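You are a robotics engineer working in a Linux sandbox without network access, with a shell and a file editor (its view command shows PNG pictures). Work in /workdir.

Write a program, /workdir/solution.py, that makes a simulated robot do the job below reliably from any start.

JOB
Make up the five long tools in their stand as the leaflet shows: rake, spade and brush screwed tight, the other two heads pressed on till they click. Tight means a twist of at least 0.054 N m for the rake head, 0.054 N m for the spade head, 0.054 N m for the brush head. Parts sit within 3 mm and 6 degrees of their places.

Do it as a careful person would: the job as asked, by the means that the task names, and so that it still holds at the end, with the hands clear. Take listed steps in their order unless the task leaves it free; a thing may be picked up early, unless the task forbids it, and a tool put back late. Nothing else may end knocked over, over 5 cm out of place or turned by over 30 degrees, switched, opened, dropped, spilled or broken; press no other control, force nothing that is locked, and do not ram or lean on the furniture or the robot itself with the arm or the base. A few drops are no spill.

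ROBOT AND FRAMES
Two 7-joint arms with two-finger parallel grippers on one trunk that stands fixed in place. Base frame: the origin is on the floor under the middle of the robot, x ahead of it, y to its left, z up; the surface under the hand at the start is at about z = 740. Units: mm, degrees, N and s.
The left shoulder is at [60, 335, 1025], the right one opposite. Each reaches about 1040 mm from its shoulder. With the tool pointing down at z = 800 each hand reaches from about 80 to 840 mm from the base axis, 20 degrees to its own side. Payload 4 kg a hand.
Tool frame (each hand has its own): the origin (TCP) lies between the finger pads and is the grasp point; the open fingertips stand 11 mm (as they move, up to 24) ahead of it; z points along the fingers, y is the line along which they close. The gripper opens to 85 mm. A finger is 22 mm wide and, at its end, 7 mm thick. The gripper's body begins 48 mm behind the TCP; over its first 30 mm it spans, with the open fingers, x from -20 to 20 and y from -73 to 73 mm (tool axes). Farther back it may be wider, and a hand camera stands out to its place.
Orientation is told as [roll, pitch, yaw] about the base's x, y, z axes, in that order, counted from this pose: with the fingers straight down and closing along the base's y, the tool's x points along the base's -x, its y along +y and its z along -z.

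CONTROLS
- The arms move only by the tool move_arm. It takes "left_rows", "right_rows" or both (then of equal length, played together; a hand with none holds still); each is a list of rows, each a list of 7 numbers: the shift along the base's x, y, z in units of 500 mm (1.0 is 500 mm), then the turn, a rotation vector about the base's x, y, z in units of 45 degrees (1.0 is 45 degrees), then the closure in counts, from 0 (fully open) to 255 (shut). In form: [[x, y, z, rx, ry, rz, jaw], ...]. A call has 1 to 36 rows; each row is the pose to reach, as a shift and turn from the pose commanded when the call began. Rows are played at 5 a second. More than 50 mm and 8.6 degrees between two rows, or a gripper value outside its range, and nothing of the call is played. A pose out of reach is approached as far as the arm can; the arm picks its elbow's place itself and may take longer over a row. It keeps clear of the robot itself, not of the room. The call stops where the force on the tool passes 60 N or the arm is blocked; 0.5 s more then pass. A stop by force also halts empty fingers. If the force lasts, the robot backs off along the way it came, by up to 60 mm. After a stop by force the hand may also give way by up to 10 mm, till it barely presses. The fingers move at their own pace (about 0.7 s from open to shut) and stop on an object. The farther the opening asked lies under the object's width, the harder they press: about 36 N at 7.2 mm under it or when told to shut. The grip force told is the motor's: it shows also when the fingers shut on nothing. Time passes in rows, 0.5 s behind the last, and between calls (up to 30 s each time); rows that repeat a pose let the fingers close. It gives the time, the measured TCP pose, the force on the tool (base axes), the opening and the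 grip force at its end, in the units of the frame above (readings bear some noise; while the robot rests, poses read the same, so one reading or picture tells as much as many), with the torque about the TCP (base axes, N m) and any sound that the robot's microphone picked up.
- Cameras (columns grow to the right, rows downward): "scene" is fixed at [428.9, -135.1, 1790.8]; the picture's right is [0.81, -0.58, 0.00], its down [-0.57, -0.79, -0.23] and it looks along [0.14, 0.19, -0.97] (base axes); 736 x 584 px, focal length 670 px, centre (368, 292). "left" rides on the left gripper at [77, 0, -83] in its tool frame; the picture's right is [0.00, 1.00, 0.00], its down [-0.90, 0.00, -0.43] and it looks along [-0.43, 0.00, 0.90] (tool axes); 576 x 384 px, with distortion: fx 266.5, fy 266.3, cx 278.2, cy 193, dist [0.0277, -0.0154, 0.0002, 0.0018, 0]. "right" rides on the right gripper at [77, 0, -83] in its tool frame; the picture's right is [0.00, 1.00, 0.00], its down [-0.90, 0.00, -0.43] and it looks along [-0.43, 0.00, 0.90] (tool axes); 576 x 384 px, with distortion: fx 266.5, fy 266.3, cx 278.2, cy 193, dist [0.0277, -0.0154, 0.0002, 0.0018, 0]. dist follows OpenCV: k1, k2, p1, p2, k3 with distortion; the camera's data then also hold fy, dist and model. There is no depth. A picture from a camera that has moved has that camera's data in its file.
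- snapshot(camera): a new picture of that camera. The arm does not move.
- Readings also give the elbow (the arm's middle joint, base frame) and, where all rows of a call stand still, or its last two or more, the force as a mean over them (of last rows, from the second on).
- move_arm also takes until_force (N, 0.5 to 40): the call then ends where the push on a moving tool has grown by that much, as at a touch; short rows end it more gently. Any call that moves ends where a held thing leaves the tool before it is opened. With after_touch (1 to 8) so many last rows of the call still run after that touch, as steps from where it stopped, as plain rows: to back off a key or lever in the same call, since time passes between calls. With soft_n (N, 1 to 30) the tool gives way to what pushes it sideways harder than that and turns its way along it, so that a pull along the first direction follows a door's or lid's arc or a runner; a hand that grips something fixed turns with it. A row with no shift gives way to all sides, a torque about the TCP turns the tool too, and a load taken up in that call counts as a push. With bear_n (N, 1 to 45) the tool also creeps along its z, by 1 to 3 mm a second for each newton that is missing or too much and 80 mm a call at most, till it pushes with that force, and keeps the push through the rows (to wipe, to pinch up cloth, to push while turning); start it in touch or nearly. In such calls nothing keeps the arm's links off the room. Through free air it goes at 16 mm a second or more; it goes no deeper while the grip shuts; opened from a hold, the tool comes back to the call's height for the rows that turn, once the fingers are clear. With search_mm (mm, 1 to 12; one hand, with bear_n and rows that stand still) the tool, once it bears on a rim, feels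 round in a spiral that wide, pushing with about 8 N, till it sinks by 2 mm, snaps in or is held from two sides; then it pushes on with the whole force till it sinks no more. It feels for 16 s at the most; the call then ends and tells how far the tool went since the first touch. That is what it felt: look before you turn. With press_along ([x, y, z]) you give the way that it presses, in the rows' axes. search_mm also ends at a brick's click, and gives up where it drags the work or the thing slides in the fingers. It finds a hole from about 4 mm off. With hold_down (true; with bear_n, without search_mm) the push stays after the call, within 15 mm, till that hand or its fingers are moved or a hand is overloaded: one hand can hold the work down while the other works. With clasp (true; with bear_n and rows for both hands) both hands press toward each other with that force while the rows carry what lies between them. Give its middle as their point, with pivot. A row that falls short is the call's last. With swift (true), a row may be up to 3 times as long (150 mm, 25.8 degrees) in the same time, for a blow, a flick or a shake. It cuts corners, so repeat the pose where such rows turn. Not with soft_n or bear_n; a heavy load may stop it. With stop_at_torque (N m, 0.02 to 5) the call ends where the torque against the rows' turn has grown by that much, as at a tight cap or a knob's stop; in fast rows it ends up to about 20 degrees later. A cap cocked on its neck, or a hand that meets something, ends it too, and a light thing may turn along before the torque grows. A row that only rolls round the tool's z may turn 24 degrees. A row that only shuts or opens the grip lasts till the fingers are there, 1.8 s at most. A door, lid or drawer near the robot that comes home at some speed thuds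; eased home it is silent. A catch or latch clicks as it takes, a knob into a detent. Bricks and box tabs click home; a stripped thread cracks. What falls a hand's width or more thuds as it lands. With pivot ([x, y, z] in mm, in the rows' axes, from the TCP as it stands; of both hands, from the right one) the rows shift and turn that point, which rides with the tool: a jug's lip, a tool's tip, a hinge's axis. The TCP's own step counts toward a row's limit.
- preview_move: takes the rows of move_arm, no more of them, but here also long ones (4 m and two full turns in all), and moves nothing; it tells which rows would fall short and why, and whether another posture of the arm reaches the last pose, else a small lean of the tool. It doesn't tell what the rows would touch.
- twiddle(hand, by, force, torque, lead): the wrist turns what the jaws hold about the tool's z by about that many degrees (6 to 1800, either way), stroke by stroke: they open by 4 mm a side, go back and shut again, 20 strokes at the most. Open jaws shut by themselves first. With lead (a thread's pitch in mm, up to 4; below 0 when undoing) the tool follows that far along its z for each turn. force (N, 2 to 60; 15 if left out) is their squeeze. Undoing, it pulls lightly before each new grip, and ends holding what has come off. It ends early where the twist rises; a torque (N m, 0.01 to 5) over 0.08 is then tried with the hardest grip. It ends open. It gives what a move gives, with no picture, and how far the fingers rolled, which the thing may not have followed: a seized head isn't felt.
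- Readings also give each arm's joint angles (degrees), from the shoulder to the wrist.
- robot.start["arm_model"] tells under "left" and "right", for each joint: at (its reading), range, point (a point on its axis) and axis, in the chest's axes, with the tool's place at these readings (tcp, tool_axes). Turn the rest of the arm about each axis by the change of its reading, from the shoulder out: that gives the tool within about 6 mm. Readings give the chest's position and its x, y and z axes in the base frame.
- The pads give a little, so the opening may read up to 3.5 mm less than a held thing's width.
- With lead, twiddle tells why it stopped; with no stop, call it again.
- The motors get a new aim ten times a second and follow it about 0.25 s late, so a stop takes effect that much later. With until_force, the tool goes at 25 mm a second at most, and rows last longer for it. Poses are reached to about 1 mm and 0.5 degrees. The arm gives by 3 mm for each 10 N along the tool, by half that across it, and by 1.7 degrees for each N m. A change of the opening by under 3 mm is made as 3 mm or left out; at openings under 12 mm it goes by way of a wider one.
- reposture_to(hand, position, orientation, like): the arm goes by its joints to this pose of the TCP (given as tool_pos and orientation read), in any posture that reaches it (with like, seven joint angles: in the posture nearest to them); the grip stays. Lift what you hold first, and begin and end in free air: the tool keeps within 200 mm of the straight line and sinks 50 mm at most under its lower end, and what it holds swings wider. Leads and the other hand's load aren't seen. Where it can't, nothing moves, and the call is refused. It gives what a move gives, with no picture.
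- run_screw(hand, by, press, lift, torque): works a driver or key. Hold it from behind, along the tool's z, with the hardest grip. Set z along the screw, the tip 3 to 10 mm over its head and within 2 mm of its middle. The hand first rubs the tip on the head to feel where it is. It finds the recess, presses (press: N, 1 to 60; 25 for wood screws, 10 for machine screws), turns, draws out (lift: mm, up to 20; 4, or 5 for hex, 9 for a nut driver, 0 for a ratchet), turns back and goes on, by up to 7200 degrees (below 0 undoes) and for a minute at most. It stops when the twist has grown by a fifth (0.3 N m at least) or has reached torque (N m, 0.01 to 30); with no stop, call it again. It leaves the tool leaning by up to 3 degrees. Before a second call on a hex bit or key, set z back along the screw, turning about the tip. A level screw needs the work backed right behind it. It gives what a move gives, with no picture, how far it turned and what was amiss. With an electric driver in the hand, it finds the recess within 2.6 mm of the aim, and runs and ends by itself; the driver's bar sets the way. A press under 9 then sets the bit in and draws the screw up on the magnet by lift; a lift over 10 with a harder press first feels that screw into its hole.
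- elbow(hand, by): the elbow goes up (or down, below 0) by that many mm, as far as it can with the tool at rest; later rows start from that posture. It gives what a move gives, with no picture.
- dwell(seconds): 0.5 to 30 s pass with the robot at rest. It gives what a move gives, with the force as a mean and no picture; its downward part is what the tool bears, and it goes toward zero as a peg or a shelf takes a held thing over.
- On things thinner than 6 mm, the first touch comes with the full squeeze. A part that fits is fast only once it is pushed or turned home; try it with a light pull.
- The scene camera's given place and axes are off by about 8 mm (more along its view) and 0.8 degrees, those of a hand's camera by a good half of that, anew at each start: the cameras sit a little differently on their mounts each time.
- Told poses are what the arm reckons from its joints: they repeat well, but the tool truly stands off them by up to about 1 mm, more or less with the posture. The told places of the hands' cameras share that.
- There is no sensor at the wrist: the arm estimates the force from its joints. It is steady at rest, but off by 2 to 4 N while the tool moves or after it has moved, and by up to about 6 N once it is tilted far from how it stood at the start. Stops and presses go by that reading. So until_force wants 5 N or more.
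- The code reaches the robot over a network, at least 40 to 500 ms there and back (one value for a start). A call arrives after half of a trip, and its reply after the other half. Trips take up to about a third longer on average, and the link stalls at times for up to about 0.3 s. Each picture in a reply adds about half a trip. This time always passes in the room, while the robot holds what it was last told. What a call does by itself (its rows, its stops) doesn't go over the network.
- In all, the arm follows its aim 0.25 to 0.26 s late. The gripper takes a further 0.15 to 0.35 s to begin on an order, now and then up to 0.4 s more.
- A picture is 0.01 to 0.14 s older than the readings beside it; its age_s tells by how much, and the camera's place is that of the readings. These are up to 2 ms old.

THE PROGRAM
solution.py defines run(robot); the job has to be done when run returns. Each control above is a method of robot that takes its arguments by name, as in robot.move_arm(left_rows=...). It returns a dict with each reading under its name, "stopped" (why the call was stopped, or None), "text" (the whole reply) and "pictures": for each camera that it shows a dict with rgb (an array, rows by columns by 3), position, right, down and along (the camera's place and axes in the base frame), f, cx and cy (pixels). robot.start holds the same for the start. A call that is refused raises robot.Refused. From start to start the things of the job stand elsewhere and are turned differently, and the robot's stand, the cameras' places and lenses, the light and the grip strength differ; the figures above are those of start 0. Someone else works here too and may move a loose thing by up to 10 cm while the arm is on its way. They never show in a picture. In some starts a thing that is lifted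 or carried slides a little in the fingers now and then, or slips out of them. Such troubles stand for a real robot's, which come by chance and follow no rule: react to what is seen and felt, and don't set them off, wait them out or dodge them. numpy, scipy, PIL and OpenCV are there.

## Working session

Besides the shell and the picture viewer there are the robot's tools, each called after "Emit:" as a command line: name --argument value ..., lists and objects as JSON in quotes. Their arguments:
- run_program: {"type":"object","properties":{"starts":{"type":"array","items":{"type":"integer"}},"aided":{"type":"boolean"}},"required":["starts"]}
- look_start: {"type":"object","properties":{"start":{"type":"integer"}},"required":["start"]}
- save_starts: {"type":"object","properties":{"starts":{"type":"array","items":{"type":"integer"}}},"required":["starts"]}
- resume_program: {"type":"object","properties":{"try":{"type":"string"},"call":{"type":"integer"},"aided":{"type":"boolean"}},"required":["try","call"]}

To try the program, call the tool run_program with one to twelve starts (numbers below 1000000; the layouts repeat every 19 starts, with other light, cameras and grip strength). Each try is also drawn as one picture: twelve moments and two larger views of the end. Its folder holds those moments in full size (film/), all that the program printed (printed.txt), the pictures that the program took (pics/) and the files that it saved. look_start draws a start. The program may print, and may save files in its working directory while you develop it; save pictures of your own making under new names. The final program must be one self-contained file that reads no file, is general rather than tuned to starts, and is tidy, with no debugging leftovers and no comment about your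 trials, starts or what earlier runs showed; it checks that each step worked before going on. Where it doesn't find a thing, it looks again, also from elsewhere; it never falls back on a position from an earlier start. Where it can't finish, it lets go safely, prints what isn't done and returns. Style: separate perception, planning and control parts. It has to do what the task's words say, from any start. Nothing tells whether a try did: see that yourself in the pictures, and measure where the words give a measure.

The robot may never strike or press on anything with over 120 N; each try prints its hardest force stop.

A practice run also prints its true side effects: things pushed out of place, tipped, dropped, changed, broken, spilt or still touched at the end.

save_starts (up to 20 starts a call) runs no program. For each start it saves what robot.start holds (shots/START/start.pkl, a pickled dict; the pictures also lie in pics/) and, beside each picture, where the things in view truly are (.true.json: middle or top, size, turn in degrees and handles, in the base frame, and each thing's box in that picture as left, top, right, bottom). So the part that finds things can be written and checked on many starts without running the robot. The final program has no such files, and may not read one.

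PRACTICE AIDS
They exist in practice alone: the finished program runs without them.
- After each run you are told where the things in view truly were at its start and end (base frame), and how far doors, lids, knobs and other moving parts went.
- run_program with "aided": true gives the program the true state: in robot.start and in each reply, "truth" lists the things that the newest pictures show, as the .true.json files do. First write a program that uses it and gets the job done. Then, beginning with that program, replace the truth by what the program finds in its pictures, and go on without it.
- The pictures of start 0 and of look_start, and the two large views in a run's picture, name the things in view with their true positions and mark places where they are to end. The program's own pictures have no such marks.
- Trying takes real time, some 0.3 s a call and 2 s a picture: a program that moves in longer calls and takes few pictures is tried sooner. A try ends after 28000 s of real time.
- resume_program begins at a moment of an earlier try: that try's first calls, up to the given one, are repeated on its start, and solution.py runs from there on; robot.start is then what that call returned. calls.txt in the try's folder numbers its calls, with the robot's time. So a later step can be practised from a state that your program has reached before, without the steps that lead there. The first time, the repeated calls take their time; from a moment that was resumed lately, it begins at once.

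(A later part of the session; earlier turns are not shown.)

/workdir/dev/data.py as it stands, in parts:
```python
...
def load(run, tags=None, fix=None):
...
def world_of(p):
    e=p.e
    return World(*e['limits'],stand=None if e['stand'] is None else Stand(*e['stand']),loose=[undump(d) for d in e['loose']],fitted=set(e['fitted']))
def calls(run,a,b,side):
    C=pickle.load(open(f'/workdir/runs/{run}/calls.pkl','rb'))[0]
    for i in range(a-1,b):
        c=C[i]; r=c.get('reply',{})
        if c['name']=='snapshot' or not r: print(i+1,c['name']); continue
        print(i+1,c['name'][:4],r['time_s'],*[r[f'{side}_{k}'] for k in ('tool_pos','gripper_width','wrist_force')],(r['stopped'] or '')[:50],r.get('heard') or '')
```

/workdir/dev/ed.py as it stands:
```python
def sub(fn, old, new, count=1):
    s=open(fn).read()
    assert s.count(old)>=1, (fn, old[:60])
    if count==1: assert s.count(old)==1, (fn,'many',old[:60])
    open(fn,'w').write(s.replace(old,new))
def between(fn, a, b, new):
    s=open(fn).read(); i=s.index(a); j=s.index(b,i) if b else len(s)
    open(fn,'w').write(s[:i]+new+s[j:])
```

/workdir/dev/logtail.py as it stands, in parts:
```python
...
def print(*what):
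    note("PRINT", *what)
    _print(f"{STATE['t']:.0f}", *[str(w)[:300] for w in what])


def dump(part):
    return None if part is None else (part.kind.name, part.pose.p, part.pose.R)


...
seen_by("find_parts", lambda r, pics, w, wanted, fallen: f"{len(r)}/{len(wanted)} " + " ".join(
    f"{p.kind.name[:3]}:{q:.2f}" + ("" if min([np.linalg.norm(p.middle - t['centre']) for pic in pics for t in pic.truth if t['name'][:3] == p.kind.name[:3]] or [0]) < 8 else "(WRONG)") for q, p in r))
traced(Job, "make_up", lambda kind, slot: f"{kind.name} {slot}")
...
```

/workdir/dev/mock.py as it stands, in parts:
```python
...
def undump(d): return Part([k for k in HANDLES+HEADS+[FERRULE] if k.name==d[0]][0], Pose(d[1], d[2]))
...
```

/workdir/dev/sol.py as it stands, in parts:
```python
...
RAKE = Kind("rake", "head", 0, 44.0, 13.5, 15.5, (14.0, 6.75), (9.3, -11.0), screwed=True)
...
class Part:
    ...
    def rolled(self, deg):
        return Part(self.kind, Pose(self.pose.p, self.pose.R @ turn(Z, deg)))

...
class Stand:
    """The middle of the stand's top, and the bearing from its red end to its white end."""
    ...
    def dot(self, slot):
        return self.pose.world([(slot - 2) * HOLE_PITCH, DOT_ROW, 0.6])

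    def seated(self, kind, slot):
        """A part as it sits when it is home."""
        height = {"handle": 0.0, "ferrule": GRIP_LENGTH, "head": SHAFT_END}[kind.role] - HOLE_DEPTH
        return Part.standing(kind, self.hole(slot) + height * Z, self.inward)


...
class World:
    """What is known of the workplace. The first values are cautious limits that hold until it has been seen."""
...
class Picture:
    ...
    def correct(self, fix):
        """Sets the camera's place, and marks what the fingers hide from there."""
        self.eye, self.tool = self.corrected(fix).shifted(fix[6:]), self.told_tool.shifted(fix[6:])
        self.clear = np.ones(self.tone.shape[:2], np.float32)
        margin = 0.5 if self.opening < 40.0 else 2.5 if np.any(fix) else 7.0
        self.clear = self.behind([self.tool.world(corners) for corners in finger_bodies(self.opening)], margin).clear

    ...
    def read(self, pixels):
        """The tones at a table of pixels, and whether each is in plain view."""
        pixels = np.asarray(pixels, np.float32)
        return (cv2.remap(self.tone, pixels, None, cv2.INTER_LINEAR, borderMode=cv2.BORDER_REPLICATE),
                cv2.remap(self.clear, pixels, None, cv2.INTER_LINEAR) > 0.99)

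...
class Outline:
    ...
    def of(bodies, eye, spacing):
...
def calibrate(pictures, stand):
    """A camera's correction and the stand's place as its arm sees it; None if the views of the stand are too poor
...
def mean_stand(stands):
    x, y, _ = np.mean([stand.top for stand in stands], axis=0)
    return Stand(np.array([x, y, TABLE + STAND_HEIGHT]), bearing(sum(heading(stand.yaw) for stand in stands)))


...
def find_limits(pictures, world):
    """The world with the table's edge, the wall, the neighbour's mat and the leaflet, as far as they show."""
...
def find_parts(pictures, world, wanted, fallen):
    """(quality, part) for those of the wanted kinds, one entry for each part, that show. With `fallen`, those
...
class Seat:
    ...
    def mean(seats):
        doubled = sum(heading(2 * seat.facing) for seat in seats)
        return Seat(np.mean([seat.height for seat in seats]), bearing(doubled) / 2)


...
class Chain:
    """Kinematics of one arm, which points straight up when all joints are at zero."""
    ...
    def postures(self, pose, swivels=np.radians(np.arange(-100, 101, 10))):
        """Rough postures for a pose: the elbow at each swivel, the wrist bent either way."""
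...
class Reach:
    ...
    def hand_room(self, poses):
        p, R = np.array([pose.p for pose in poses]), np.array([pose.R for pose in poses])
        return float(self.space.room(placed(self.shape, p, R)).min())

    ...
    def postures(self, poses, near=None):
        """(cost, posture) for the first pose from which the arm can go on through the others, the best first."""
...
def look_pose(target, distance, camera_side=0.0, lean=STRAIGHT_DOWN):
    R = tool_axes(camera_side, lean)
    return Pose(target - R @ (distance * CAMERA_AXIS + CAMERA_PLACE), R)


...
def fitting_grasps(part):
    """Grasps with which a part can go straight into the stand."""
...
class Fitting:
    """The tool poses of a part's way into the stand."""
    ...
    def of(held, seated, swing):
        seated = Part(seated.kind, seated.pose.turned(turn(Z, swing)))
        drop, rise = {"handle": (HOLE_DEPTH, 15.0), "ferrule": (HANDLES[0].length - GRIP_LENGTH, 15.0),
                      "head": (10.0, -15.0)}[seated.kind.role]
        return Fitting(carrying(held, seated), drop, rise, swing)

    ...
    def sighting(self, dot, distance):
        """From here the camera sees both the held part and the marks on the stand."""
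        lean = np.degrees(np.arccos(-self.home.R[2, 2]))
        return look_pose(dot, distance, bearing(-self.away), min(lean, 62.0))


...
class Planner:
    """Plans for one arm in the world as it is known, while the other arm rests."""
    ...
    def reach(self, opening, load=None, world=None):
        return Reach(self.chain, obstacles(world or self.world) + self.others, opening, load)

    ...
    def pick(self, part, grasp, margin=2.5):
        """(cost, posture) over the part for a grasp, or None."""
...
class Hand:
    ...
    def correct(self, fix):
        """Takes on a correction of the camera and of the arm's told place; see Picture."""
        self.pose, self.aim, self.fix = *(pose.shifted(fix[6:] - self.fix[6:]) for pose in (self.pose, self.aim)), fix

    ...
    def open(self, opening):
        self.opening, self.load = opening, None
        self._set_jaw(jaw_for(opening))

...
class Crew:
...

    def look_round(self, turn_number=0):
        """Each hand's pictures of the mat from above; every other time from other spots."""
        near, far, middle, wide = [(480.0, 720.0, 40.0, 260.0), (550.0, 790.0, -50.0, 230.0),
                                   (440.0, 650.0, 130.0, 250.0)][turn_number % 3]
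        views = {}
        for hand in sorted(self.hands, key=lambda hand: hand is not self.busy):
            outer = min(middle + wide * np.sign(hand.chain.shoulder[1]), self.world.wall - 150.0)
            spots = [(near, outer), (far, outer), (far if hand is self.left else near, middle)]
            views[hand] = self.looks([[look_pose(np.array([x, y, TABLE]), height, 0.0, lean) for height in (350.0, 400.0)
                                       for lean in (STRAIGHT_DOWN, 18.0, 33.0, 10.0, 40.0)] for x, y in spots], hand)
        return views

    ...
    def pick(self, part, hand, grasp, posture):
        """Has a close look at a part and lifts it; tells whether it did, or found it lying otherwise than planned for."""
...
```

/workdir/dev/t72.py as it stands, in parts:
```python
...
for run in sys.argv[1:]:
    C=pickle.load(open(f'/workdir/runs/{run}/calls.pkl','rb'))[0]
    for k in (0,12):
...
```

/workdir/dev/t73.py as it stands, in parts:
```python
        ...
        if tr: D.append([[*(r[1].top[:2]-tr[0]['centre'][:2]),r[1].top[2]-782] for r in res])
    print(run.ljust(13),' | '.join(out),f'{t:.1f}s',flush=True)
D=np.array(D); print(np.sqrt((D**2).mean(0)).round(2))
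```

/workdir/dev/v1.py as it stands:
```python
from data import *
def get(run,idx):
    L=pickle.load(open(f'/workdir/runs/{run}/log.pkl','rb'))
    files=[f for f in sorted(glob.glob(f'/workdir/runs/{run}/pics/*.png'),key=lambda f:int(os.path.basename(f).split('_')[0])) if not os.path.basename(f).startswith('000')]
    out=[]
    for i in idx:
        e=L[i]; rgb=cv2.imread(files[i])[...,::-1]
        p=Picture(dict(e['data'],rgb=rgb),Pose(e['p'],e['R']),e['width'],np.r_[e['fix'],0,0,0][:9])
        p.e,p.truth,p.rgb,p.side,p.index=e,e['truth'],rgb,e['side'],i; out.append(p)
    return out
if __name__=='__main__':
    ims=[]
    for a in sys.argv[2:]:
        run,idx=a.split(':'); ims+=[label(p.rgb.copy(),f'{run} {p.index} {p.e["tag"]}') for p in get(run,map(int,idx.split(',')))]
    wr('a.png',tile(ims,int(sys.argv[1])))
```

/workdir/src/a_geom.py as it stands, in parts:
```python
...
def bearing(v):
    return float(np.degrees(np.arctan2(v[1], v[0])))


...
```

```bash
cd /workdir/dev; head -c 900 truthw.py; cat > t77.py <<'EOF'
from v1 import *
import types
def variant(*subs):
    src=open('sol.py').read()
    for a,b in subs:
        assert a in src,a; src=src.replace(a,b)
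    m=types.ModuleType('v'); sys.modules['v']=m; exec(src,m.__dict__); return m
def layout_truth():
    T={}
    for run in sorted(glob.glob('/workdir/runs/0[1-4]*_start*'),reverse=True):
        n=int(run.split('start')[1])%19
        if n in T or not os.path.exists(run+'/log.pkl'): continue
        L=pickle.load(open(run+'/log.pkl','rb'))
        if len(L)<12 or L[0].get('tag')!='look_round': continue
        ts={(t['name'],tuple(np.round(np.array(t['centre'])/8))):t for e in L[:6] for t in e['truth']}
        ts=[t for t in ts.values() if t['name'].split()[-1] in ('handle','ferrule','head')]
        if len(ts)>=15: T[n]=ts
    return T
if not os.path.exists('layouts.pkl'): pickle.dump(layout_truth(),open('layouts.pkl','wb'))
T=pickle.load(open('layouts.pkl','rb'))
def cases(pattern):
    seen=set()
    for run in sorted(glob.glob(f'/workdir/runs/{pattern}_start*'),reverse=True):
        run=os.path.basename(run); n=int(run.split('start')[1])
        if n in seen or not os.path.exists(f'/workdir/runs/{run}/log.pkl'): continue
        L=pickle.load(open(f'/workdir/runs/{run}/log.pkl','rb'))
        if len(L)<12 or L[0].get('tag')!='look_round' or L[11]['tag']!='survey': continue
        seen.add(n); yield run,n
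if __name__=='__main__':
    m=variant(*eval(sys.argv[2])) if len(sys.argv)>2 else sol
    wanted=[k for panel in m.LEAFLET for k,_ in panel]; Q=[]
    for run,n in cases(sys.argv[1]):
        pics=get(run,range(12)); st=world_of(pics[-1]).stand; res={}
        for side in ('right','left'):
            ps=[p for p in pics if p.side==side]
            for p in ps: p.correct(np.zeros(9))
            res[side]=calibrate(ps,st)
        st=mean_stand([r[1] for r in res.values()])
        for p in pics: p.correct(np.r_[res[p.side][0],st.top-res[p.side][1].top])
        w=m.find_limits(pics[:6],m.World(stand=st)); t=time.time()
        f=m.find_parts(pics[:6],w,wanted,False); t=time.time()-t
        bad=[f'{p.kind.name}:{q:.2f}' for q,p in f if n%19 in T and min(np.linalg.norm(p.middle-t['centre']) for t in T[n%19] if t['name'][:3]==p.kind.name[:3])>5]
        low=[f'{p.kind.name[:3]}:{q:.2f}' for q,p in f if q<0.5]; Q+=[q for q,_ in f]
        if bad or low or len(f)<15: print(run,len(f),'WRONG' if bad else '',bad or '',low,f'{t:.1f}s',flush=True)
    print(len(Q)//15,'runs',sorted(T),np.mean(Q).round(3),f'{t:.1f}s')
EOF
python t77.py '0[1-4]*' > o1.txt 2>&1 & sleep 20; python t77.py '0[1-4]*' '[("3000)[:3000]","9000)[:9000]")]' > o2.txt 2>&1; wait; cat o1.txt; echo; cat o2.txt
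```

```text
def kind_named(name):
    for k in HANDLES + HEADS + [FERRULE]:
        if k.name.split()[0] == name.split()[0]:
            return k


def true_part(t):
    kind = kind_named(t["name"])
    c = np.array(t["centre"], float)
    if t["tilt"] < 30 or (kind is FERRULE and t["tilt"] > 150):
        if kind is FERRULE and c[2] < 750: c[2] = 747.5
        return Part.standing(kind, c - Z * kind.length / 2)
    direction = t["yaw"] + (90 if kind.role == "handle" else -90)
    if abs(t["tilt"] - 90 + kind.rest[1]) > 3 or c[2] > 755:
        R = turn(Z, direction) @ turn(Y, t["tilt"])
        return Part(kind, Pose(c - R[:, 2] * kind.length / 2, R))
    return Part.lying(kind, c, direction)


def true_stand(things):
    for t in things:
        if t["name"] == "tool stand":
            return Stand(np.array([*t["centre"][:2], 782.0]), t["yaw"])


def true_loose(things):
    return [true_part(t) f042_start196 15 WRONG ['white handle:0.32'] ['whi:0.32'] 2.7s
042_start195 15 WRONG ['white handle:0.34'] ['whi:0.34', 'wip:0.49'] 2.7s
042_start190 15   ['yel:0.44'] 2.7s
041_start10 15   ['fer:0.49'] 2.6s
030_start93 15   ['yel:0.47', 'whi:0.48', 'tam:0.43', 'wip:0.39'] 2.5s
030_start73 15   ['yel:0.48'] 2.4s
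030_start32 15   ['wip:0.46'] 2.6s
029_start3 15   ['gre:0.50', 'tam:0.50', 'wip:0.50'] 2.5s
38 runs [0, 1, 2, 3, 4, 5, 6, 7, 8, 9, 10, 11, 12, 13, 14, 15, 16, 17, 18] 0.641 2.7s

042_start195 15   ['wip:0.49'] 3.8s
042_start190 15   ['yel:0.44'] 3.7s
041_start10 15   ['fer:0.49'] 3.8s
030_start93 15   ['yel:0.47', 'whi:0.48', 'tam:0.43', 'wip:0.39'] 3.5s
030_start73 15   ['yel:0.48'] 3.5s
030_start32 15   ['wip:0.46'] 3.6s
029_start3 15   ['gre:0.50', 'tam:0.50', 'wip:0.50'] 3.5s
38 runs [0, 1, 2, 3, 4, 5, 6, 7, 8, 9, 10, 11, 12, 13, 14, 15, 16, 17, 18] 0.641 3.9s
```

```bash
cd /workdir/src; PYTHONPATH=../dev python - <<'EOF'
from ed import *
sub('s4_parts.py','3000)[:3000]','12000)[:12000]')
EOF
cd ../dev; python build.py logtail
```

```text
2452 lines
```

Emit:
run_program --starts '[204,191,198,200,201,202,203,205,206,207,208,210]' --aided true

```text
start 204: the program ran to its end; ended at 1877 s after 835 calls; force stops 0; side effects: none; picture: runs/043_start204/film.png
truly, at the start (base frame, mm): tool stand middle [649.0, 60.0, 761.0], turned -92.0 degrees; red tool handle middle [490.0, -9.0, 748.0], turned -84.0 degrees; ferrule middle [638.0, 341.0, 747.0], turned -96.0 degrees; yellow tool handle middle [493.0, 154.0, 748.0], turned -85.0 degrees; ferrule middle [419.0, 337.0, 747.0], turned 22.0 degrees; green tool handle middle [495.0, -50.0, 748.0], turned -90.0 degrees; ferrule middle [751.0, 50.0, 747.0], turned 24.0 degrees; blue tool handle middle [498.0, 89.0, 748.0], turned -88.0 degrees; ferrule middle [744.0, 184.0, 747.0], turned 53.0 degrees; white tool handle middle [477.0, 42.0, 748.0], turned -91.0 degrees; ferrule middle [441.0, 253.0, 747.0], turned -53.0 degrees; rake head middle [417.0, -197.0, 745.0], turned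 -170.0 degrees; spade head middle [644.0, -156.0, 745.0], turned -135.0 degrees; brush head middle [535.0, -299.0, 747.0], turned 107.0 degrees; tamper head middle [418.0, -138.0, 752.0], turned -152.0 degrees; wiper head middle [551.0, -150.0, 748.0], turned -32.0 degrees
truly, at the end (base frame, mm): tool stand middle [649.0, 60.0, 761.0], turned -92.0 degrees; red tool handle middle [661.0, 170.0, 830.0], turned -92.0 degrees; ferrule middle [657.0, 61.0, 837.0], turned -146.0 degrees; yellow tool handle middle [659.0, 115.0, 830.0], turned -93.0 degrees; ferrule middle [653.0, -50.0, 837.0], turned -55.0 degrees; green tool handle middle [657.0, 60.0, 830.0], turned -94.0 degrees; ferrule middle [659.0, 116.0, 837.0], turned 111.0 degrees; blue tool handle middle [655.0, 5.0, 830.0], turned -92.0 degrees; ferrule middle [660.0, 171.0, 837.0], turned 142.0 degrees; white tool handle middle [653.0, -50.0, 830.0], turned -92.0 degrees; ferrule middle [655.0, 5.0, 837.0], turned -115.0 degrees; rake head middle [661.0, 170.0, 922.0], turned 87.0 degrees; spade head middle [659.0, 115.0, 926.0], turned 85.0 degrees; brush head middle [657.0, 60.0, 920.0], turned 164.0 degrees; tamper head middle [656.0, 5.0, 921.0], turned 165.0 degrees; wiper head middle [653.0, -50.0, 923.0], turned 88.0 degrees
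1877 All five tools are made up.
1877 end, cpu 37, 87 pictures

start 191: the program ran to its end; ended at 1956 s after 850 calls; force stops 0; side effects: none; picture: runs/043_start191/film.png
truly, at the start (base frame, mm): tool stand middle [724.0, 23.0, 761.0], turned -93.0 degrees; red tool handle middle [489.0, -15.0, 748.0], turned -91.0 degrees; ferrule middle [538.0, 200.0, 747.0], turned 92.0 degrees; yellow tool handle middle [486.0, 142.0, 748.0], turned -94.0 degrees; ferrule middle [564.0, 257.0, 747.0], turned -106.0 degrees; green tool handle middle [495.0, -50.0, 748.0], turned -90.0 degrees; ferrule middle [690.0, 238.0, 747.0], turned -83.0 degrees; blue tool handle middle [468.0, 96.0, 748.0], turned -96.0 degrees; ferrule middle [638.0, 104.0, 747.0], turned 179.0 degrees; white tool handle middle [510.0, 43.0, 748.0], turned -84.0 degrees; ferrule middle [640.0, -71.0, 747.0], turned -22.0 degrees; rake head middle [487.0, -102.0, 745.0], turned -141.0 degrees; spade head middle [617.0, -10.0, 745.0], turned -105.0 degrees; brush head middle [587.0, -92.0, 747.0], turned 125.0 degrees; tamper head middle [731.0, -260.0, 751.0], turned -74.0 degrees; wiper head middle [476.0, -284.0, 748.0], turned 119.0 degrees
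truly, at the end (base frame, mm): tool stand middle [724.0, 23.0, 761.0], turned -93.0 degrees; red tool handle middle [739.0, 132.0, 830.0], turned -95.0 degrees; ferrule middle [729.0, -32.0, 837.0], turned 57.0 degrees; yellow tool handle middle [735.0, 78.0, 830.0], turned -94.0 degrees; ferrule middle [725.0, -87.0, 837.0], turned -145.0 degrees; green tool handle middle [732.0, 22.0, 830.0], turned -95.0 degrees; ferrule middle [735.0, 78.0, 837.0], turned -116.0 degrees; blue tool handle middle [729.0, -32.0, 830.0], turned -93.0 degrees; ferrule middle [739.0, 133.0, 837.0], turned 176.0 degrees; white tool handle middle [725.0, -87.0, 830.0], turned -93.0 degrees; ferrule middle [732.0, 23.0, 837.0], turned -25.0 degrees; rake head middle [739.0, 132.0, 922.0], turned 87.0 degrees; spade head middle [735.0, 78.0, 926.0], turned 86.0 degrees; brush head middle [732.0, 22.0, 920.0], turned -175.0 degrees; tamper head middle [729.0, -32.0, 921.0], turned 176.0 degrees; wiper head middle [725.0, -87.0, 923.0], turned 86.0 degrees
1955 All five tools are made up.
1955 end, cpu 34, 87 pictures

start 198: the program ran to its end; ended at 1983 s after 948 calls; force stops 0; side effects: none; picture: runs/043_start198/film.png
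truly, at the start (base frame, mm): tool stand middle [653.0, 169.0, 761.0], turned -90.0 degrees; red tool handle middle [490.0, 93.0, 748.0], turned -89.0 degrees; ferrule middle [578.0, 491.0, 747.0], turned -76.0 degrees; yellow tool handle middle [480.0, 233.0, 748.0], turned -89.0 degrees; ferrule middle [440.0, 464.0, 747.0], turned 87.0 degrees; green tool handle middle [488.0, 57.0, 748.0], turned -88.0 degrees; ferrule middle [551.0, 340.0, 747.0], turned 175.0 degrees; blue tool handle middle [497.0, 183.0, 748.0], turned -90.0 degrees; ferrule middle [733.0, 406.0, 747.0], turned 2.0 degrees; white tool handle middle [505.0, 135.0, 748.0], turned -96.0 degrees; ferrule middle [660.0, 462.0, 747.0], turned 167.0 degrees; rake head middle [544.0, -1.0, 745.0], turned -149.0 degrees; spade head middle [726.0, -29.0, 745.0], turned -19.0 degrees; brush head middle [436.0, -27.0, 747.0], turned -178.0 degrees; tamper head middle [548.0, -163.0, 751.0], turned -23.0 degrees; wiper head middle [485.0, -91.0, 748.0], turned 177.0 degrees
truly, at the end (base frame, mm): tool stand middle [653.0, 169.0, 761.0], turned -90.0 degrees; red tool handle middle [661.0, 279.0, 830.0], turned -92.0 degrees; ferrule middle [660.0, 113.0, 837.0], turned -137.0 degrees; yellow tool handle middle [661.0, 224.0, 830.0], turned -91.0 degrees; ferrule middle [660.0, 58.0, 837.0], turned -18.0 degrees; green tool handle middle [661.0, 169.0, 830.0], turned -92.0 degrees; ferrule middle [661.0, 279.0, 837.0], turned 69.0 degrees; blue tool handle middle [660.0, 114.0, 830.0], turned -90.0 degrees; ferrule middle [661.0, 224.0, 837.0], turned -15.0 degrees; white tool handle middle [660.0, 59.0, 830.0], turned -90.0 degrees; ferrule middle [661.0, 169.0, 837.0], turned 117.0 degrees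; rake head middle [661.0, 279.0, 922.0], turned 87.0 degrees; spade head middle [661.0, 224.0, 926.0], turned 91.0 degrees; brush head middle [661.0, 169.0, 920.0], turned 165.0 degrees; tamper head middle [661.0, 114.0, 921.0], turned -179.0 degrees; wiper head middle [660.0, 59.0, 923.0], turned 89.0 degrees
591 Setback: the fingers did not get the ferrule as they should.
1983 All five tools are made up.
1983 end, cpu 71, 99 pictures

start 200: the program ran to its end; ended at 1894 s after 993 calls; force stops 0; side effects: none; picture: runs/043_start200/film.png
truly, at the start (base frame, mm): tool stand middle [697.0, 153.0, 761.0], turned -89.0 degrees; red tool handle middle [540.0, 97.0, 748.0], turned -93.0 degrees; ferrule middle [699.0, 400.0, 747.0], turned -77.0 degrees; yellow tool handle middle [545.0, 250.0, 748.0], turned -90.0 degrees; ferrule middle [546.0, 313.0, 747.0], turned -37.0 degrees; green tool handle middle [530.0, 51.0, 748.0], turned -97.0 degrees; ferrule middle [785.0, 125.0, 747.0], turned -175.0 degrees; blue tool handle middle [548.0, 192.0, 748.0], turned -91.0 degrees; ferrule middle [487.0, 305.0, 747.0], turned -3.0 degrees; white tool handle middle [526.0, 139.0, 748.0], turned -89.0 degrees; ferrule middle [778.0, 275.0, 747.0], turned 120.0 degrees; rake head middle [655.0, -78.0, 745.0], turned 97.0 degrees; spade head middle [791.0, 3.0, 745.0], turned -18.0 degrees; brush head middle [465.0, -156.0, 747.0], turned 118.0 degrees; tamper head middle [665.0, -153.0, 751.0], turned 134.0 degrees; wiper head middle [541.0, -64.0, 748.0], turned -178.0 degrees
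truly, at the end (base frame, mm): tool stand middle [697.0, 153.0, 761.0], turned -89.0 degrees; red tool handle middle [704.0, 263.0, 830.0], turned -91.0 degrees; ferrule middle [705.0, 154.0, 837.0], turned -125.0 degrees; yellow tool handle middle [705.0, 208.0, 830.0], turned -91.0 degrees; ferrule middle [705.0, 209.0, 837.0], turned -82.0 degrees; green tool handle middle [705.0, 153.0, 830.0], turned -92.0 degrees; ferrule middle [704.0, 264.0, 837.0], turned 133.0 degrees; blue tool handle middle [706.0, 98.0, 830.0], turned -89.0 degrees; ferrule middle [707.0, 98.0, 837.0], turned -62.0 degrees; white tool handle middle [707.0, 43.0, 830.0], turned -89.0 degrees; ferrule middle [707.0, 44.0, 837.0], turned 62.0 degrees; rake head middle [704.0, 263.0, 922.0], turned 88.0 degrees; spade head middle [705.0, 208.0, 926.0], turned 88.0 degrees; brush head middle [705.0, 153.0, 920.0], turned 167.0 degrees; tamper head middle [707.0, 98.0, 921.0], turned -180.0 degrees; wiper head middle [708.0, 43.0, 923.0], turned 91.0 degrees
1364 Setback: the brush has tipped in the fingers.
1894 All five tools are made up.
1894 end, cpu 43, 102 pictures

start 201: the program ran to its end; ended at 1874 s after 953 calls; force stops 0; side effects: none; picture: runs/043_start201/film.png
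truly, at the start (base frame, mm): tool stand middle [691.0, 166.0, 761.0], turned -94.0 degrees; red tool handle middle [518.0, 101.0, 748.0], turned -99.0 degrees; ferrule middle [766.0, 345.0, 747.0], turned -164.0 degrees; yellow tool handle middle [545.0, 250.0, 748.0], turned -90.0 degrees; ferrule middle [529.0, 306.0, 747.0], turned -107.0 degrees; green tool handle middle [543.0, 43.0, 748.0], turned -82.0 degrees; ferrule middle [676.0, 410.0, 747.0], turned 43.0 degrees; blue tool handle middle [539.0, 198.0, 748.0], turned -98.0 degrees; ferrule middle [639.0, 351.0, 747.0], turned 1.0 degrees; white tool handle middle [545.0, 150.0, 748.0], turned -90.0 degrees; ferrule middle [474.0, 405.0, 747.0], turned -171.0 degrees; rake head middle [580.0, -34.0, 745.0], turned 66.0 degrees; spade head middle [677.0, -91.0, 745.0], turned 98.0 degrees; brush head middle [538.0, -218.0, 747.0], turned -170.0 degrees; tamper head middle [796.0, -141.0, 751.0], turned -180.0 degrees; wiper head middle [746.0, -37.0, 748.0], turned -155.0 degrees
truly, at the end (base frame, mm): tool stand middle [691.0, 166.0, 761.0], turned -94.0 degrees; red tool handle middle [707.0, 275.0, 830.0], turned -91.0 degrees; ferrule middle [707.0, 276.0, 837.0], turned -120.0 degrees; yellow tool handle middle [703.0, 221.0, 830.0], turned -95.0 degrees; ferrule middle [699.0, 166.0, 837.0], turned -172.0 degrees; green tool handle middle [699.0, 166.0, 830.0], turned -95.0 degrees; ferrule middle [696.0, 111.0, 837.0], turned -6.0 degrees; blue tool handle middle [695.0, 111.0, 830.0], turned -94.0 degrees; ferrule middle [703.0, 221.0, 837.0], turned -32.0 degrees; white tool handle middle [691.0, 56.0, 830.0], turned -94.0 degrees; ferrule middle [692.0, 56.0, 837.0], turned 109.0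 degrees; rake head middle [707.0, 275.0, 922.0], turned 96.0 degrees; spade head middle [703.0, 221.0, 926.0], turned 84.0 degrees; brush head middle [699.0, 166.0, 920.0], turned -172.0 degrees; tamper head middle [695.0, 111.0, 921.0], turned 165.0 degrees; wiper head middle [692.0, 56.0, 923.0], turned 87.0 degrees
1874 All five tools are made up.
1874 end, cpu 46, 90 pictures

start 202: the program ran to its end; ended at 2327 s after 974 calls; force stops 0; side effects: none; picture: runs/043_start202/film.png
truly, at the start (base frame, mm): tool stand middle [686.0, 85.0, 761.0], turned -91.0 degrees; red tool handle middle [516.0, 56.0, 748.0], turned -87.0 degrees; ferrule middle [478.0, 301.0, 747.0], turned -82.0 degrees; yellow tool handle middle [643.0, 290.0, 748.0], turned -92.0 degrees; ferrule middle [668.0, 361.0, 747.0], turned -54.0 degrees; green tool handle middle [550.0, -14.0, 748.0], turned -111.0 degrees; ferrule middle [773.0, 124.0, 747.0], turned 155.0 degrees; blue tool handle middle [527.0, 158.0, 748.0], turned -83.0 degrees; ferrule middle [523.0, 255.0, 747.0], turned 95.0 degrees; white tool handle middle [521.0, 102.0, 748.0], turned -91.0 degrees; ferrule middle [787.0, 406.0, 747.0], turned 110.0 degrees; rake head middle [473.0, -129.0, 745.0], turned -103.0 degrees; spade head middle [621.0, -185.0, 745.0], turned 35.0 degrees; brush head middle [645.0, -114.0, 747.0], turned 104.0 degrees; tamper head middle [715.0, -167.0, 751.0], turned 65.0 degrees; wiper head middle [772.0, -10.0, 748.0], turned 34.0 degrees
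truly, at the end (base frame, mm): tool stand middle [686.0, 85.0, 761.0], turned -91.0 degrees; red tool handle middle [696.0, 195.0, 830.0], turned -93.0 degrees; ferrule middle [692.0, 30.0, 837.0], turned -143.0 degrees; yellow tool handle middle [695.0, 140.0, 830.0], turned -93.0 degrees; green tool handle middle [694.0, 85.0, 830.0], turned -93.0 degrees; blue tool handle middle [692.0, 30.0, 830.0], turned -91.0 degrees; ferrule middle [695.0, 141.0, 837.0], turned 48.0 degrees; white tool handle middle [691.0, -25.0, 830.0], turned -91.0 degrees; ferrule middle [691.0, -24.0, 837.0], turned 64.0 degrees; rake head middle [696.0, 195.0, 922.0], turned 87.0 degrees; spade head middle [695.0, 140.0, 926.0], turned 89.0 degrees; brush head middle [694.0, 85.0, 920.0], turned 165.0 degrees; tamper head middle [693.0, 30.0, 921.0], turned 178.0 degrees; wiper head middle [691.0, -25.0, 923.0], turned 90.0 degrees
178 Setback: the fingers did not get the wiper as they should.
261 Setback: the fingers did not get the wiper as they should.
2327 All five tools are made up.
2327 end, cpu 57, 102 pictures

start 203: the program ran to its end; ended at 1985 s after 923 calls; force stops 0; side effects: none; picture: runs/043_start203/film.png
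truly, at the start (base frame, mm): tool stand middle [741.0, 59.0, 761.0], turned 92.0 degrees; red tool handle middle [578.0, 51.0, 748.0], turned -96.0 degrees; ferrule middle [785.0, 426.0, 747.0], turned -161.0 degrees; yellow tool handle middle [592.0, 243.0, 748.0], turned -90.0 degrees; ferrule middle [584.0, 405.0, 747.0], turned 98.0 degrees; green tool handle middle [595.0, 0.0, 748.0], turned -90.0 degrees; ferrule middle [744.0, 359.0, 747.0], turned -38.0 degrees; blue tool handle middle [591.0, 162.0, 748.0], turned -82.0 degrees; ferrule middle [658.0, 490.0, 747.0], turned 93.0 degrees; white tool handle middle [577.0, 117.0, 748.0], turned -90.0 degrees; ferrule middle [565.0, 366.0, 747.0], turned 2.0 degrees; rake head middle [849.0, 102.0, 745.0], turned -10.0 degrees; spade head middle [532.0, -55.0, 745.0], turned -32.0 degrees; brush head middle [629.0, -247.0, 747.0], turned 101.0 degrees; tamper head middle [718.0, -191.0, 751.0], turned 19.0 degrees; wiper head middle [603.0, -125.0, 748.0], turned -55.0 degrees
truly, at the end (base frame, mm): tool stand middle [741.0, 59.0, 761.0], turned 92.0 degrees; red tool handle middle [736.0, -51.0, 830.0], turned -89.0 degrees; ferrule middle [734.0, 4.0, 837.0], turned 141.0 degrees; yellow tool handle middle [734.0, 4.0, 830.0], turned -90.0 degrees; ferrule middle [730.0, 113.0, 837.0], turned 39.0 degrees; green tool handle middle [733.0, 59.0, 830.0], turned -91.0 degrees; ferrule middle [733.0, 59.0, 837.0], turned -98.0 degrees; blue tool handle middle [731.0, 114.0, 830.0], turned -88.0 degrees; ferrule middle [729.0, 168.0, 837.0], turned 36.0 degrees; white tool handle middle [729.0, 169.0, 830.0], turned -88.0 degrees; ferrule middle [736.0, -51.0, 837.0], turned -11.0 degrees; rake head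 middle [736.0, -51.0, 922.0], turned 92.0 degrees; spade head middle [734.0, 4.0, 926.0], turned 91.0 degrees; brush head middle [733.0, 59.0, 920.0], turned -168.0 degrees; tamper head middle [731.0, 114.0, 921.0], turned -170.0 degrees; wiper head middle [730.0, 169.0, 923.0], turned 92.0 degrees
476 Setback: the fingers did not get the ferrule as they should.
1985 All five tools are made up.
1985 end, cpu 40, 98 pictures

start 205: the program ran to its end; ended at 1972 s after 831 calls; force stops 0; side effects: none; picture: runs/043_start205/film.png
truly, at the start (base frame, mm): tool stand middle [721.0, 13.0, 761.0], turned -103.0 degrees; red tool handle middle [546.0, -40.0, 748.0], turned -96.0 degrees; ferrule middle [610.0, 239.0, 747.0], turned -44.0 degrees; yellow tool handle middle [540.0, 101.0, 748.0], turned -102.0 degrees; ferrule middle [644.0, 273.0, 747.0], turned 1.0 degrees; green tool handle middle [602.0, -170.0, 748.0], turned -95.0 degrees; ferrule middle [488.0, 193.0, 747.0], turned 171.0 degrees; blue tool handle middle [528.0, 34.0, 748.0], turned -88.0 degrees; ferrule middle [663.0, 225.0, 747.0], turned -54.0 degrees; white tool handle middle [545.0, 0.0, 748.0], turned -90.0 degrees; ferrule middle [735.0, 259.0, 747.0], turned 143.0 degrees; rake head middle [790.0, -322.0, 745.0], turned 4.0 degrees; spade head middle [472.0, -171.0, 745.0], turned 148.0 degrees; brush head middle [715.0, -313.0, 747.0], turned -163.0 degrees; tamper head middle [544.0, -251.0, 751.0], turned -105.0 degrees; wiper head middle [627.0, -332.0, 748.0], turned 114.0 degrees
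truly, at the end (base frame, mm): tool stand middle [721.0, 13.0, 761.0], turned -104.0 degrees; red tool handle middle [754.0, 118.0, 830.0], turned -101.0 degrees; ferrule middle [728.0, 12.0, 837.0], turned -73.0 degrees; yellow tool handle middle [741.0, 65.0, 830.0], turned -105.0 degrees; ferrule middle [715.0, -43.0, 837.0], turned -43.0 degrees; green tool handle middle [728.0, 11.0, 830.0], turned -105.0 degrees; ferrule middle [702.0, -96.0, 837.0], turned 157.0 degrees; blue tool handle middle [715.0, -43.0, 830.0], turned -104.0 degrees; ferrule middle [754.0, 119.0, 837.0], turned -64.0 degrees; white tool handle middle [702.0, -96.0, 830.0], turned -104.0 degrees; ferrule middle [741.0, 65.0, 837.0], turned 98.0 degrees; rake head middle [754.0, 118.0, 922.0], turned 80.0 degrees; spade head middle [741.0, 65.0, 926.0], turned 75.0 degrees; brush head middle [728.0, 11.0, 920.0], turned 156.0 degrees; tamper head middle [715.0, -43.0, 921.0], turned 156.0 degrees; wiper head middle [702.0, -96.0, 923.0], turned 77.0 degrees
1972 All five tools are made up.
1972 end, cpu 36, 88 pictures

start 206: the program ran to its end; ended at 1839 s after 869 calls; force stops 0; side effects: none; picture: runs/043_start206/film.png
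truly, at the start (base frame, mm): tool stand middle [649.0, 42.0, 761.0], turned -88.0 degrees; red tool handle middle [508.0, -38.0, 748.0], turned -92.0 degrees; ferrule middle [546.0, 189.0, 747.0], turned 92.0 degrees; yellow tool handle middle [502.0, 96.0, 748.0], turned -91.0 degrees; ferrule middle [565.0, 325.0, 747.0], turned -63.0 degrees; green tool handle middle [490.0, -107.0, 748.0], turned -103.0 degrees; ferrule middle [683.0, 271.0, 747.0], turned -114.0 degrees; blue tool handle middle [469.0, 44.0, 748.0], turned -80.0 degrees; ferrule middle [608.0, 309.0, 747.0], turned 55.0 degrees; white tool handle middle [495.0, 0.0, 748.0], turned -90.0 degrees; ferrule middle [545.0, 275.0, 747.0], turned -180.0 degrees; rake head middle [582.0, -317.0, 745.0], turned -157.0 degrees; spade head middle [715.0, -270.0, 745.0], turned 171.0 degrees; brush head middle [633.0, -230.0, 747.0], turned 95.0 degrees; tamper head middle [540.0, -208.0, 751.0], turned 175.0 degrees; wiper head middle [450.0, -206.0, 748.0], turned 131.0 degrees
truly, at the end (base frame, mm): tool stand middle [649.0, 42.0, 761.0], turned -88.0 degrees; red tool handle middle [654.0, 152.0, 830.0], turned -91.0 degrees; ferrule middle [654.0, 153.0, 837.0], turned 77.0 degrees; yellow tool handle middle [655.0, 98.0, 830.0], turned -90.0 degrees; ferrule middle [660.0, -67.0, 837.0], turned -173.0 degrees; green tool handle middle [657.0, 43.0, 830.0], turned -91.0 degrees; ferrule middle [655.0, 98.0, 837.0], turned -129.0 degrees; blue tool handle middle [658.0, -13.0, 830.0], turned -88.0 degrees; ferrule middle [658.0, -12.0, 837.0], turned -17.0 degrees; white tool handle middle [659.0, -67.0, 830.0], turned -88.0 degrees; ferrule middle [657.0, 43.0, 837.0], turned 165.0 degrees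; rake head middle [654.0, 153.0, 922.0], turned 91.0 degrees; spade head middle [655.0, 98.0, 926.0], turned 87.0 degrees; brush head middle [657.0, 43.0, 920.0], turned 167.0 degrees; tamper head middle [658.0, -13.0, 921.0], turned 172.0 degrees; wiper head middle [659.0, -67.0, 923.0], turned 91.0 degrees
669 Setback: the ferrule is not where it was.
1839 All five tools are made up.
1839 end, cpu 42, 94 pictures

start 207: the program ran to its end; ended at 1712 s after 828 calls; force stops 0; side effects: none; picture: runs/043_start207/film.png
truly, at the start (base frame, mm): tool stand middle [682.0, -61.0, 761.0], turned -99.0 degrees; red tool handle middle [482.0, -94.0, 748.0], turned -93.0 degrees; ferrule middle [591.0, 62.0, 747.0], turned 80.0 degrees; yellow tool handle middle [471.0, 86.0, 748.0], turned -80.0 degrees; ferrule middle [569.0, 159.0, 747.0], turned 169.0 degrees; green tool handle middle [496.0, -141.0, 748.0], turned -96.0 degrees; ferrule middle [747.0, 199.0, 747.0], turned -12.0 degrees; blue tool handle middle [487.0, -8.0, 748.0], turned -96.0 degrees; ferrule middle [581.0, 102.0, 747.0], turned 151.0 degrees; white tool handle middle [474.0, -50.0, 748.0], turned -90.0 degrees; ferrule middle [637.0, 122.0, 747.0], turned 54.0 degrees; rake head middle [421.0, -286.0, 745.0], turned 116.0 degrees; spade head middle [772.0, -266.0, 745.0], turned -56.0 degrees; brush head middle [586.0, -290.0, 747.0], turned 110.0 degrees; tamper head middle [520.0, -275.0, 751.0], turned 4.0 degrees; wiper head middle [609.0, -400.0, 748.0], turned 126.0 degrees
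truly, at the end (base frame, mm): tool stand middle [682.0, -61.0, 761.0], turned -99.0 degrees; red tool handle middle [707.0, 46.0, 830.0], turned -102.0 degrees; ferrule middle [698.0, -7.0, 837.0], turned 54.0 degrees; yellow tool handle middle [698.0, -8.0, 830.0], turned -102.0 degrees; ferrule middle [681.0, -117.0, 837.0], turned 145.0 degrees; green tool handle middle [690.0, -62.0, 830.0], turned -101.0 degrees; ferrule middle [672.0, -170.0, 837.0], turned -51.0 degrees; blue tool handle middle [680.0, -116.0, 830.0], turned -99.0 degrees; ferrule middle [690.0, -61.0, 837.0], turned 138.0 degrees; white tool handle middle [671.0, -170.0, 830.0], turned -99.0 degrees; ferrule middle [708.0, 47.0, 837.0], turned 27.0 degrees; rake head middle [707.0, 46.0, 922.0], turned 78.0 degrees; spade head middle [698.0, -8.0, 926.0], turned 78.0 degrees; brush head middle [690.0, -62.0, 920.0], turned 155.0 degrees; tamper head middle [681.0, -117.0, 921.0], turned -179.0 degrees; wiper head middle [671.0, -170.0, 923.0], turned 80.0 degrees
1712 All five tools are made up.
1712 end, cpu 33, 87 pictures

start 208: the program ran to its end; ended at 1663 s after 877 calls; force stops 0; side effects: none; picture: runs/043_start208/film.png
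truly, at the start (base frame, mm): tool stand middle [658.0, 76.0, 761.0], turned -90.0 degrees; red tool handle middle [502.0, -1.0, 748.0], turned -86.0 degrees; ferrule middle [716.0, 281.0, 747.0], turned 136.0 degrees; yellow tool handle middle [510.0, 228.0, 748.0], turned -76.0 degrees; ferrule middle [619.0, 407.0, 747.0], turned -14.0 degrees; green tool handle middle [496.0, -95.0, 748.0], turned -102.0 degrees; ferrule middle [494.0, 170.0, 747.0], turned 6.0 degrees; blue tool handle middle [476.0, 129.0, 748.0], turned -85.0 degrees; ferrule middle [507.0, 352.0, 747.0], turned -106.0 degrees; white tool handle middle [518.0, 75.0, 748.0], turned -86.0 degrees; ferrule middle [544.0, 323.0, 747.0], turned 112.0 degrees; rake head middle [620.0, -121.0, 745.0], turned -147.0 degrees; spade head middle [514.0, -158.0, 745.0], turned 77.0 degrees; brush head middle [571.0, -278.0, 747.0], turned 152.0 degrees; tamper head middle [748.0, -255.0, 751.0], turned -4.0 degrees; wiper head middle [691.0, -149.0, 748.0], turned -124.0 degrees
truly, at the end (base frame, mm): tool stand middle [658.0, 76.0, 761.0], turned -90.0 degrees; red tool handle middle [666.0, 186.0, 830.0], turned -92.0 degrees; ferrule middle [665.0, 186.0, 837.0], turned -178.0 degrees; yellow tool handle middle [666.0, 131.0, 830.0], turned -92.0 degrees; ferrule middle [666.0, -34.0, 837.0], turned -59.0 degrees; green tool handle middle [666.0, 76.0, 830.0], turned -91.0 degrees; ferrule middle [666.0, 132.0, 837.0], turned -39.0 degrees; blue tool handle middle [665.0, 21.0, 830.0], turned -90.0 degrees; ferrule middle [666.0, 21.0, 837.0], turned -166.0 degrees; white tool handle middle [665.0, -34.0, 830.0], turned -90.0 degrees; ferrule middle [666.0, 77.0, 837.0], turned 54.0 degrees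; rake head middle [666.0, 186.0, 922.0], turned 90.0 degrees; spade head middle [666.0, 131.0, 926.0], turned 88.0 degrees; brush head middle [666.0, 76.0, 920.0], turned -40.0 degrees; tamper head middle [665.0, 21.0, 921.0], turned -180.0 degrees; wiper head middle [665.0, -34.0, 923.0], turned 89.0 degrees
1185 Setback: the fingers did not get the brush as they should.
1663 All five tools are made up.
1663 end, cpu 39, 94 pictures

start 210: the program ran to its end; ended at 1734 s after 888 calls; force stops 0; side effects: none; picture: runs/043_start210/film.png
truly, at the start (base frame, mm): tool stand middle [724.0, 23.0, 761.0], turned -93.0 degrees; red tool handle middle [489.0, -15.0, 748.0], turned -91.0 degrees; ferrule middle [538.0, 200.0, 747.0], turned 92.0 degrees; yellow tool handle middle [486.0, 142.0, 748.0], turned -94.0 degrees; ferrule middle [564.0, 257.0, 747.0], turned -106.0 degrees; green tool handle middle [495.0, -50.0, 748.0], turned -90.0 degrees; ferrule middle [690.0, 238.0, 747.0], turned -83.0 degrees; blue tool handle middle [468.0, 96.0, 748.0], turned -96.0 degrees; ferrule middle [638.0, 104.0, 747.0], turned 179.0 degrees; white tool handle middle [510.0, 43.0, 748.0], turned -84.0 degrees; ferrule middle [640.0, -71.0, 747.0], turned -22.0 degrees; rake head middle [487.0, -102.0, 745.0], turned -141.0 degrees; spade head middle [617.0, -10.0, 745.0], turned -105.0 degrees; brush head middle [587.0, -92.0, 747.0], turned 125.0 degrees; tamper head middle [731.0, -260.0, 751.0], turned -74.0 degrees; wiper head middle [476.0, -284.0, 748.0], turned 119.0 degrees
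truly, at the end (base frame, mm): tool stand middle [724.0, 23.0, 761.0], turned -93.0 degrees; red tool handle middle [739.0, 132.0, 830.0], turned -96.0 degrees; ferrule middle [728.0, -32.0, 837.0], turned 58.0 degrees; yellow tool handle middle [735.0, 77.0, 830.0], turned -95.0 degrees; ferrule middle [726.0, -88.0, 837.0], turned -139.0 degrees; green tool handle middle [732.0, 22.0, 830.0], turned -95.0 degrees; ferrule middle [736.0, 78.0, 837.0], turned -118.0 degrees; blue tool handle middle [729.0, -32.0, 830.0], turned -93.0 degrees; ferrule middle [739.0, 133.0, 837.0], turned 174.0 degrees; white tool handle middle [726.0, -88.0, 830.0], turned -93.0 degrees; ferrule middle [733.0, 23.0, 837.0], turned -28.0 degrees; rake head middle [739.0, 132.0, 922.0], turned 83.0 degrees; spade head middle [735.0, 77.0, 926.0], turned 85.0 degrees; brush head middle [732.0, 22.0, 920.0], turned -173.0 degrees; tamper head middle [730.0, -33.0, 921.0], turned 177.0 degrees
1734 All five tools are made up.
1734 end, cpu 34, 87 pictures
```

```bash
cd /workdir/dev; cp -r ../src ../src_v7; grep -n -A9 "make_up rake" ../runs/043_start201/trace.txt | sed 's/  */ /g' | cut -c1-150; cat > t78.py <<'EOF'
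from v1 import *
run=sys.argv[1]
C,S,model=pickle.load(open(f'/workdir/runs/{run}/calls.pkl','rb'))
s=[s for s in S if len(s['done'])==10][0]
w=World(*s['limits'],stand=Stand(*s['stand']),loose=[undump(d) for d in s['loose']],fitted=set(s['fitted']))
part=[p for p in w.loose if p.kind is RAKE][0]
print(w.wall,w.leaflet)
for side in ('left','right'):
    ch=Chain(model[side],np.array([0.1,0,1024.8])); print(side,ch.low,ch.high)
    pl=Planner(ch,np.array(model[side]['at']),w)
    for g in fitting_grasps(part):
        if g.style.play!=6: continue
        r=[]
        for roll in (0,-9,9):
            f=pl.fit(g.held.rolled(roll),0); r.append(f and (round(f[0]),f[1].swing))
        fit=Fitting.of(g.held,w.stand.seated(RAKE,0),0.0)
        near=pl.reach(RAKE.width+14,world=replace(w,fitted={f for f in w.fitted if f[1]!=0}))
        poses=[fit.approach,fit.above,fit.home,fit.withdrawn]
        print(' ',g.style.lean,'pick',pl.pick(part,g) is not None,r,'tool lean',round(np.degrees(np.arccos(-fit.home.R[2,2]))),'room',round(near.hand_room(poses),1),[len(near.postures([p])) for p in poses],len(near.postures(poses)),
          [len(near.postures([fit.sighting(w.stand.dot(0),d),*poses])) for d in (215,250,290)])
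EOF
python t78.py 043_start201
```

```text
127:[744s c450 p55] make_up rake 0 cpu 36
128-[744s c450 p55] pick rake [580. -32. 745.] left [0.0, 0.0, 6.0, 0.0, 1.0, 0.0, 0.0] 
129-[756s c456 p56] refit_loose q 0.75 moved [-0.6 -1. 0. ] err [-0.5 0.8 0.1] tilt 101
130-[763s c461 p56] fit rake 0 
131-[764s c463 p57] refit_held q 0.70 moved [0.1 0.5 0.1] 2.9deg w 14.1 err [-0.8 0.4 -0.6] tilt 100
132-[774s c468 p58] refit_held q 0.62 moved [0.4 0.2 0.2] 3.5deg w 14.1 err [ 0.6 0.4 -1.7] tilt 38
133-[774s c468 p58] refit_stand err [0.3 0.9] z 782.2 yaw 0.3
134-[782s c472 p58] sink -> of 20.0 at 6.0 N: tcp [689.8 275.2 901.6] f [ 2.1 -1.6 5.4] w 14.1 base z 902.3
135-[783s c474 p59] refit_held q 0.69 moved [ 0.2 -0. 0.1] 3.7deg w 14.1 err [ 2. 0.4 -0.5] tilt 0
136-[785s c475 p59] sink -> of 14.3 at 13.0 N: tcp [689.9 275.5 900.9] f [ 2.6 -1.7 5.6] w 14.1 base z 901.9
677.0 (array([868.16477656,  70.        ]), np.float64(6.5), 220.0)
left [-175. -126. -175.    2. -175. -117. -175.] [175. 126. 175. 145. 175. 117. 175.]
  0.0 pick True [(213, np.float64(10.0)), (105, np.float64(3.0)), (109, np.float64(-3.0))] tool lean 101 room 27.0 [12, 24, 26, 10] 10 [0, 0, 0]
  -5.0 pick True [(216, np.float64(10.0)), (107, np.float64(3.0)), (108, np.float64(-3.0))] tool lean 96 room 27.0 [16, 28, 28, 14] 14 [0, 0, 0]
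  -12.0 pick True [(219, np.float64(10.0)), (70, 0.0), (114, np.float64(-3.0))] tool lean 89 room 27.1 [27, 26, 27, 24] 20 [0, 0, 0]
  -19.0 pick False [(222, np.float64(10.0)), (73, 0.0), (118, np.float64(-3.0))] tool lean 82 room 27.2 [8, 18, 17, 12] 8 [0, 0, 0]
right [-175. -126. -175.    2. -175. -117. -175.] [175. 126. 175. 145. 175. 117. 175.]
  0.0 pick True [(99, np.float64(3.0)), (49, 0.0), (348, np.float64(20.0))] tool lean 101 room 27.0 [26, 0, 0, 19] 0 [0, 0, 0]
  -5.0 pick True [(96, np.float64(3.0)), (48, 0.0), (202, np.float64(10.0))] tool lean 96 room 27.0 [31, 32, 0, 26] 0 [0, 0, 0]
  -12.0 pick True [(50, 0.0), (47, 0.0), (200, np.float64(10.0))] tool lean 89 room 27.1 [36, 36, 34, 30] 30 [26, 26, 26]
  -19.0 pick True [(50, 0.0), (47, 0.0), (200, np.float64(10.0))] tool lean 82 room 27.2 [36, 36, 36, 34] 34 [32, 32, 32]
```

```bash
cd /workdir/dev; cat >> t78.py <<'EOF'
ch=Chain(model['left'],np.array([0.1,0,1024.8])); pl=Planner(ch,np.array(model['left']['at']),w)
near=pl.reach(RAKE.width+14,world=replace(w,fitted={f for f in w.fitted if f[1]!=0}))
for g in fitting_grasps(part):
    if g.style.play!=6 or g.style.lean not in (0,-12): continue
    for sw in (0.,5.,-5.):
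        fit=Fitting.of(g.held,w.stand.seated(RAKE,0),sw); poses=[fit.approach,fit.above,fit.home,fit.withdrawn]
        print(g.style.lean,sw,near.postures(poses)[0][1].round() if near.postures(poses) else None,[[len(near.postures([look_pose(w.stand.dot(0),215.,bearing(-fit.away)+b,lean),*poses])) for b in (0,12,-12)] for lean in (62,54,70)])
print(near.postures([fit.sighting(w.stand.dot(0),215)])[:2])
EOF
python t78.py 043_start201 | tail -8
```

```text
  -19.0 pick True [(50, 0.0), (47, 0.0), (200, np.float64(10.0))] tool lean 82 room 27.2 [36, 36, 36, 34] 34 [32, 32, 32]
0.0 0.0 [ 47.  90.  50. 133. 144. 102. 117.] [[0, 5, 2], [6, 5, 6], [0, 0, 0]]
0.0 5.0 [ 48.  84.  43. 132. 140.  98. 127.] [[0, 8, 0], [6, 5, 5], [0, 8, 0]]
0.0 -5.0 [ -35.   86.  -41.  130. -142.  102. -127.] [[0, 0, 2], [4, 5, 0], [0, 0, 4]]
-12.0 0.0 [  23.   63.   22.  139.   -8. -106.  -22.] [[0, 10, 3], [13, 11, 11], [0, 1, 0]]
-12.0 5.0 [  14.   60.    1.  138.  -15. -106.   -5.] [[0, 12, 0], [10, 8, 8], [0, 15, 0]]
-12.0 -5.0 [  -9.   61.  -10.  138.   13. -105.   13.] [[0, 0, 8], [9, 11, 8], [0, 0, 8]]
[]
```

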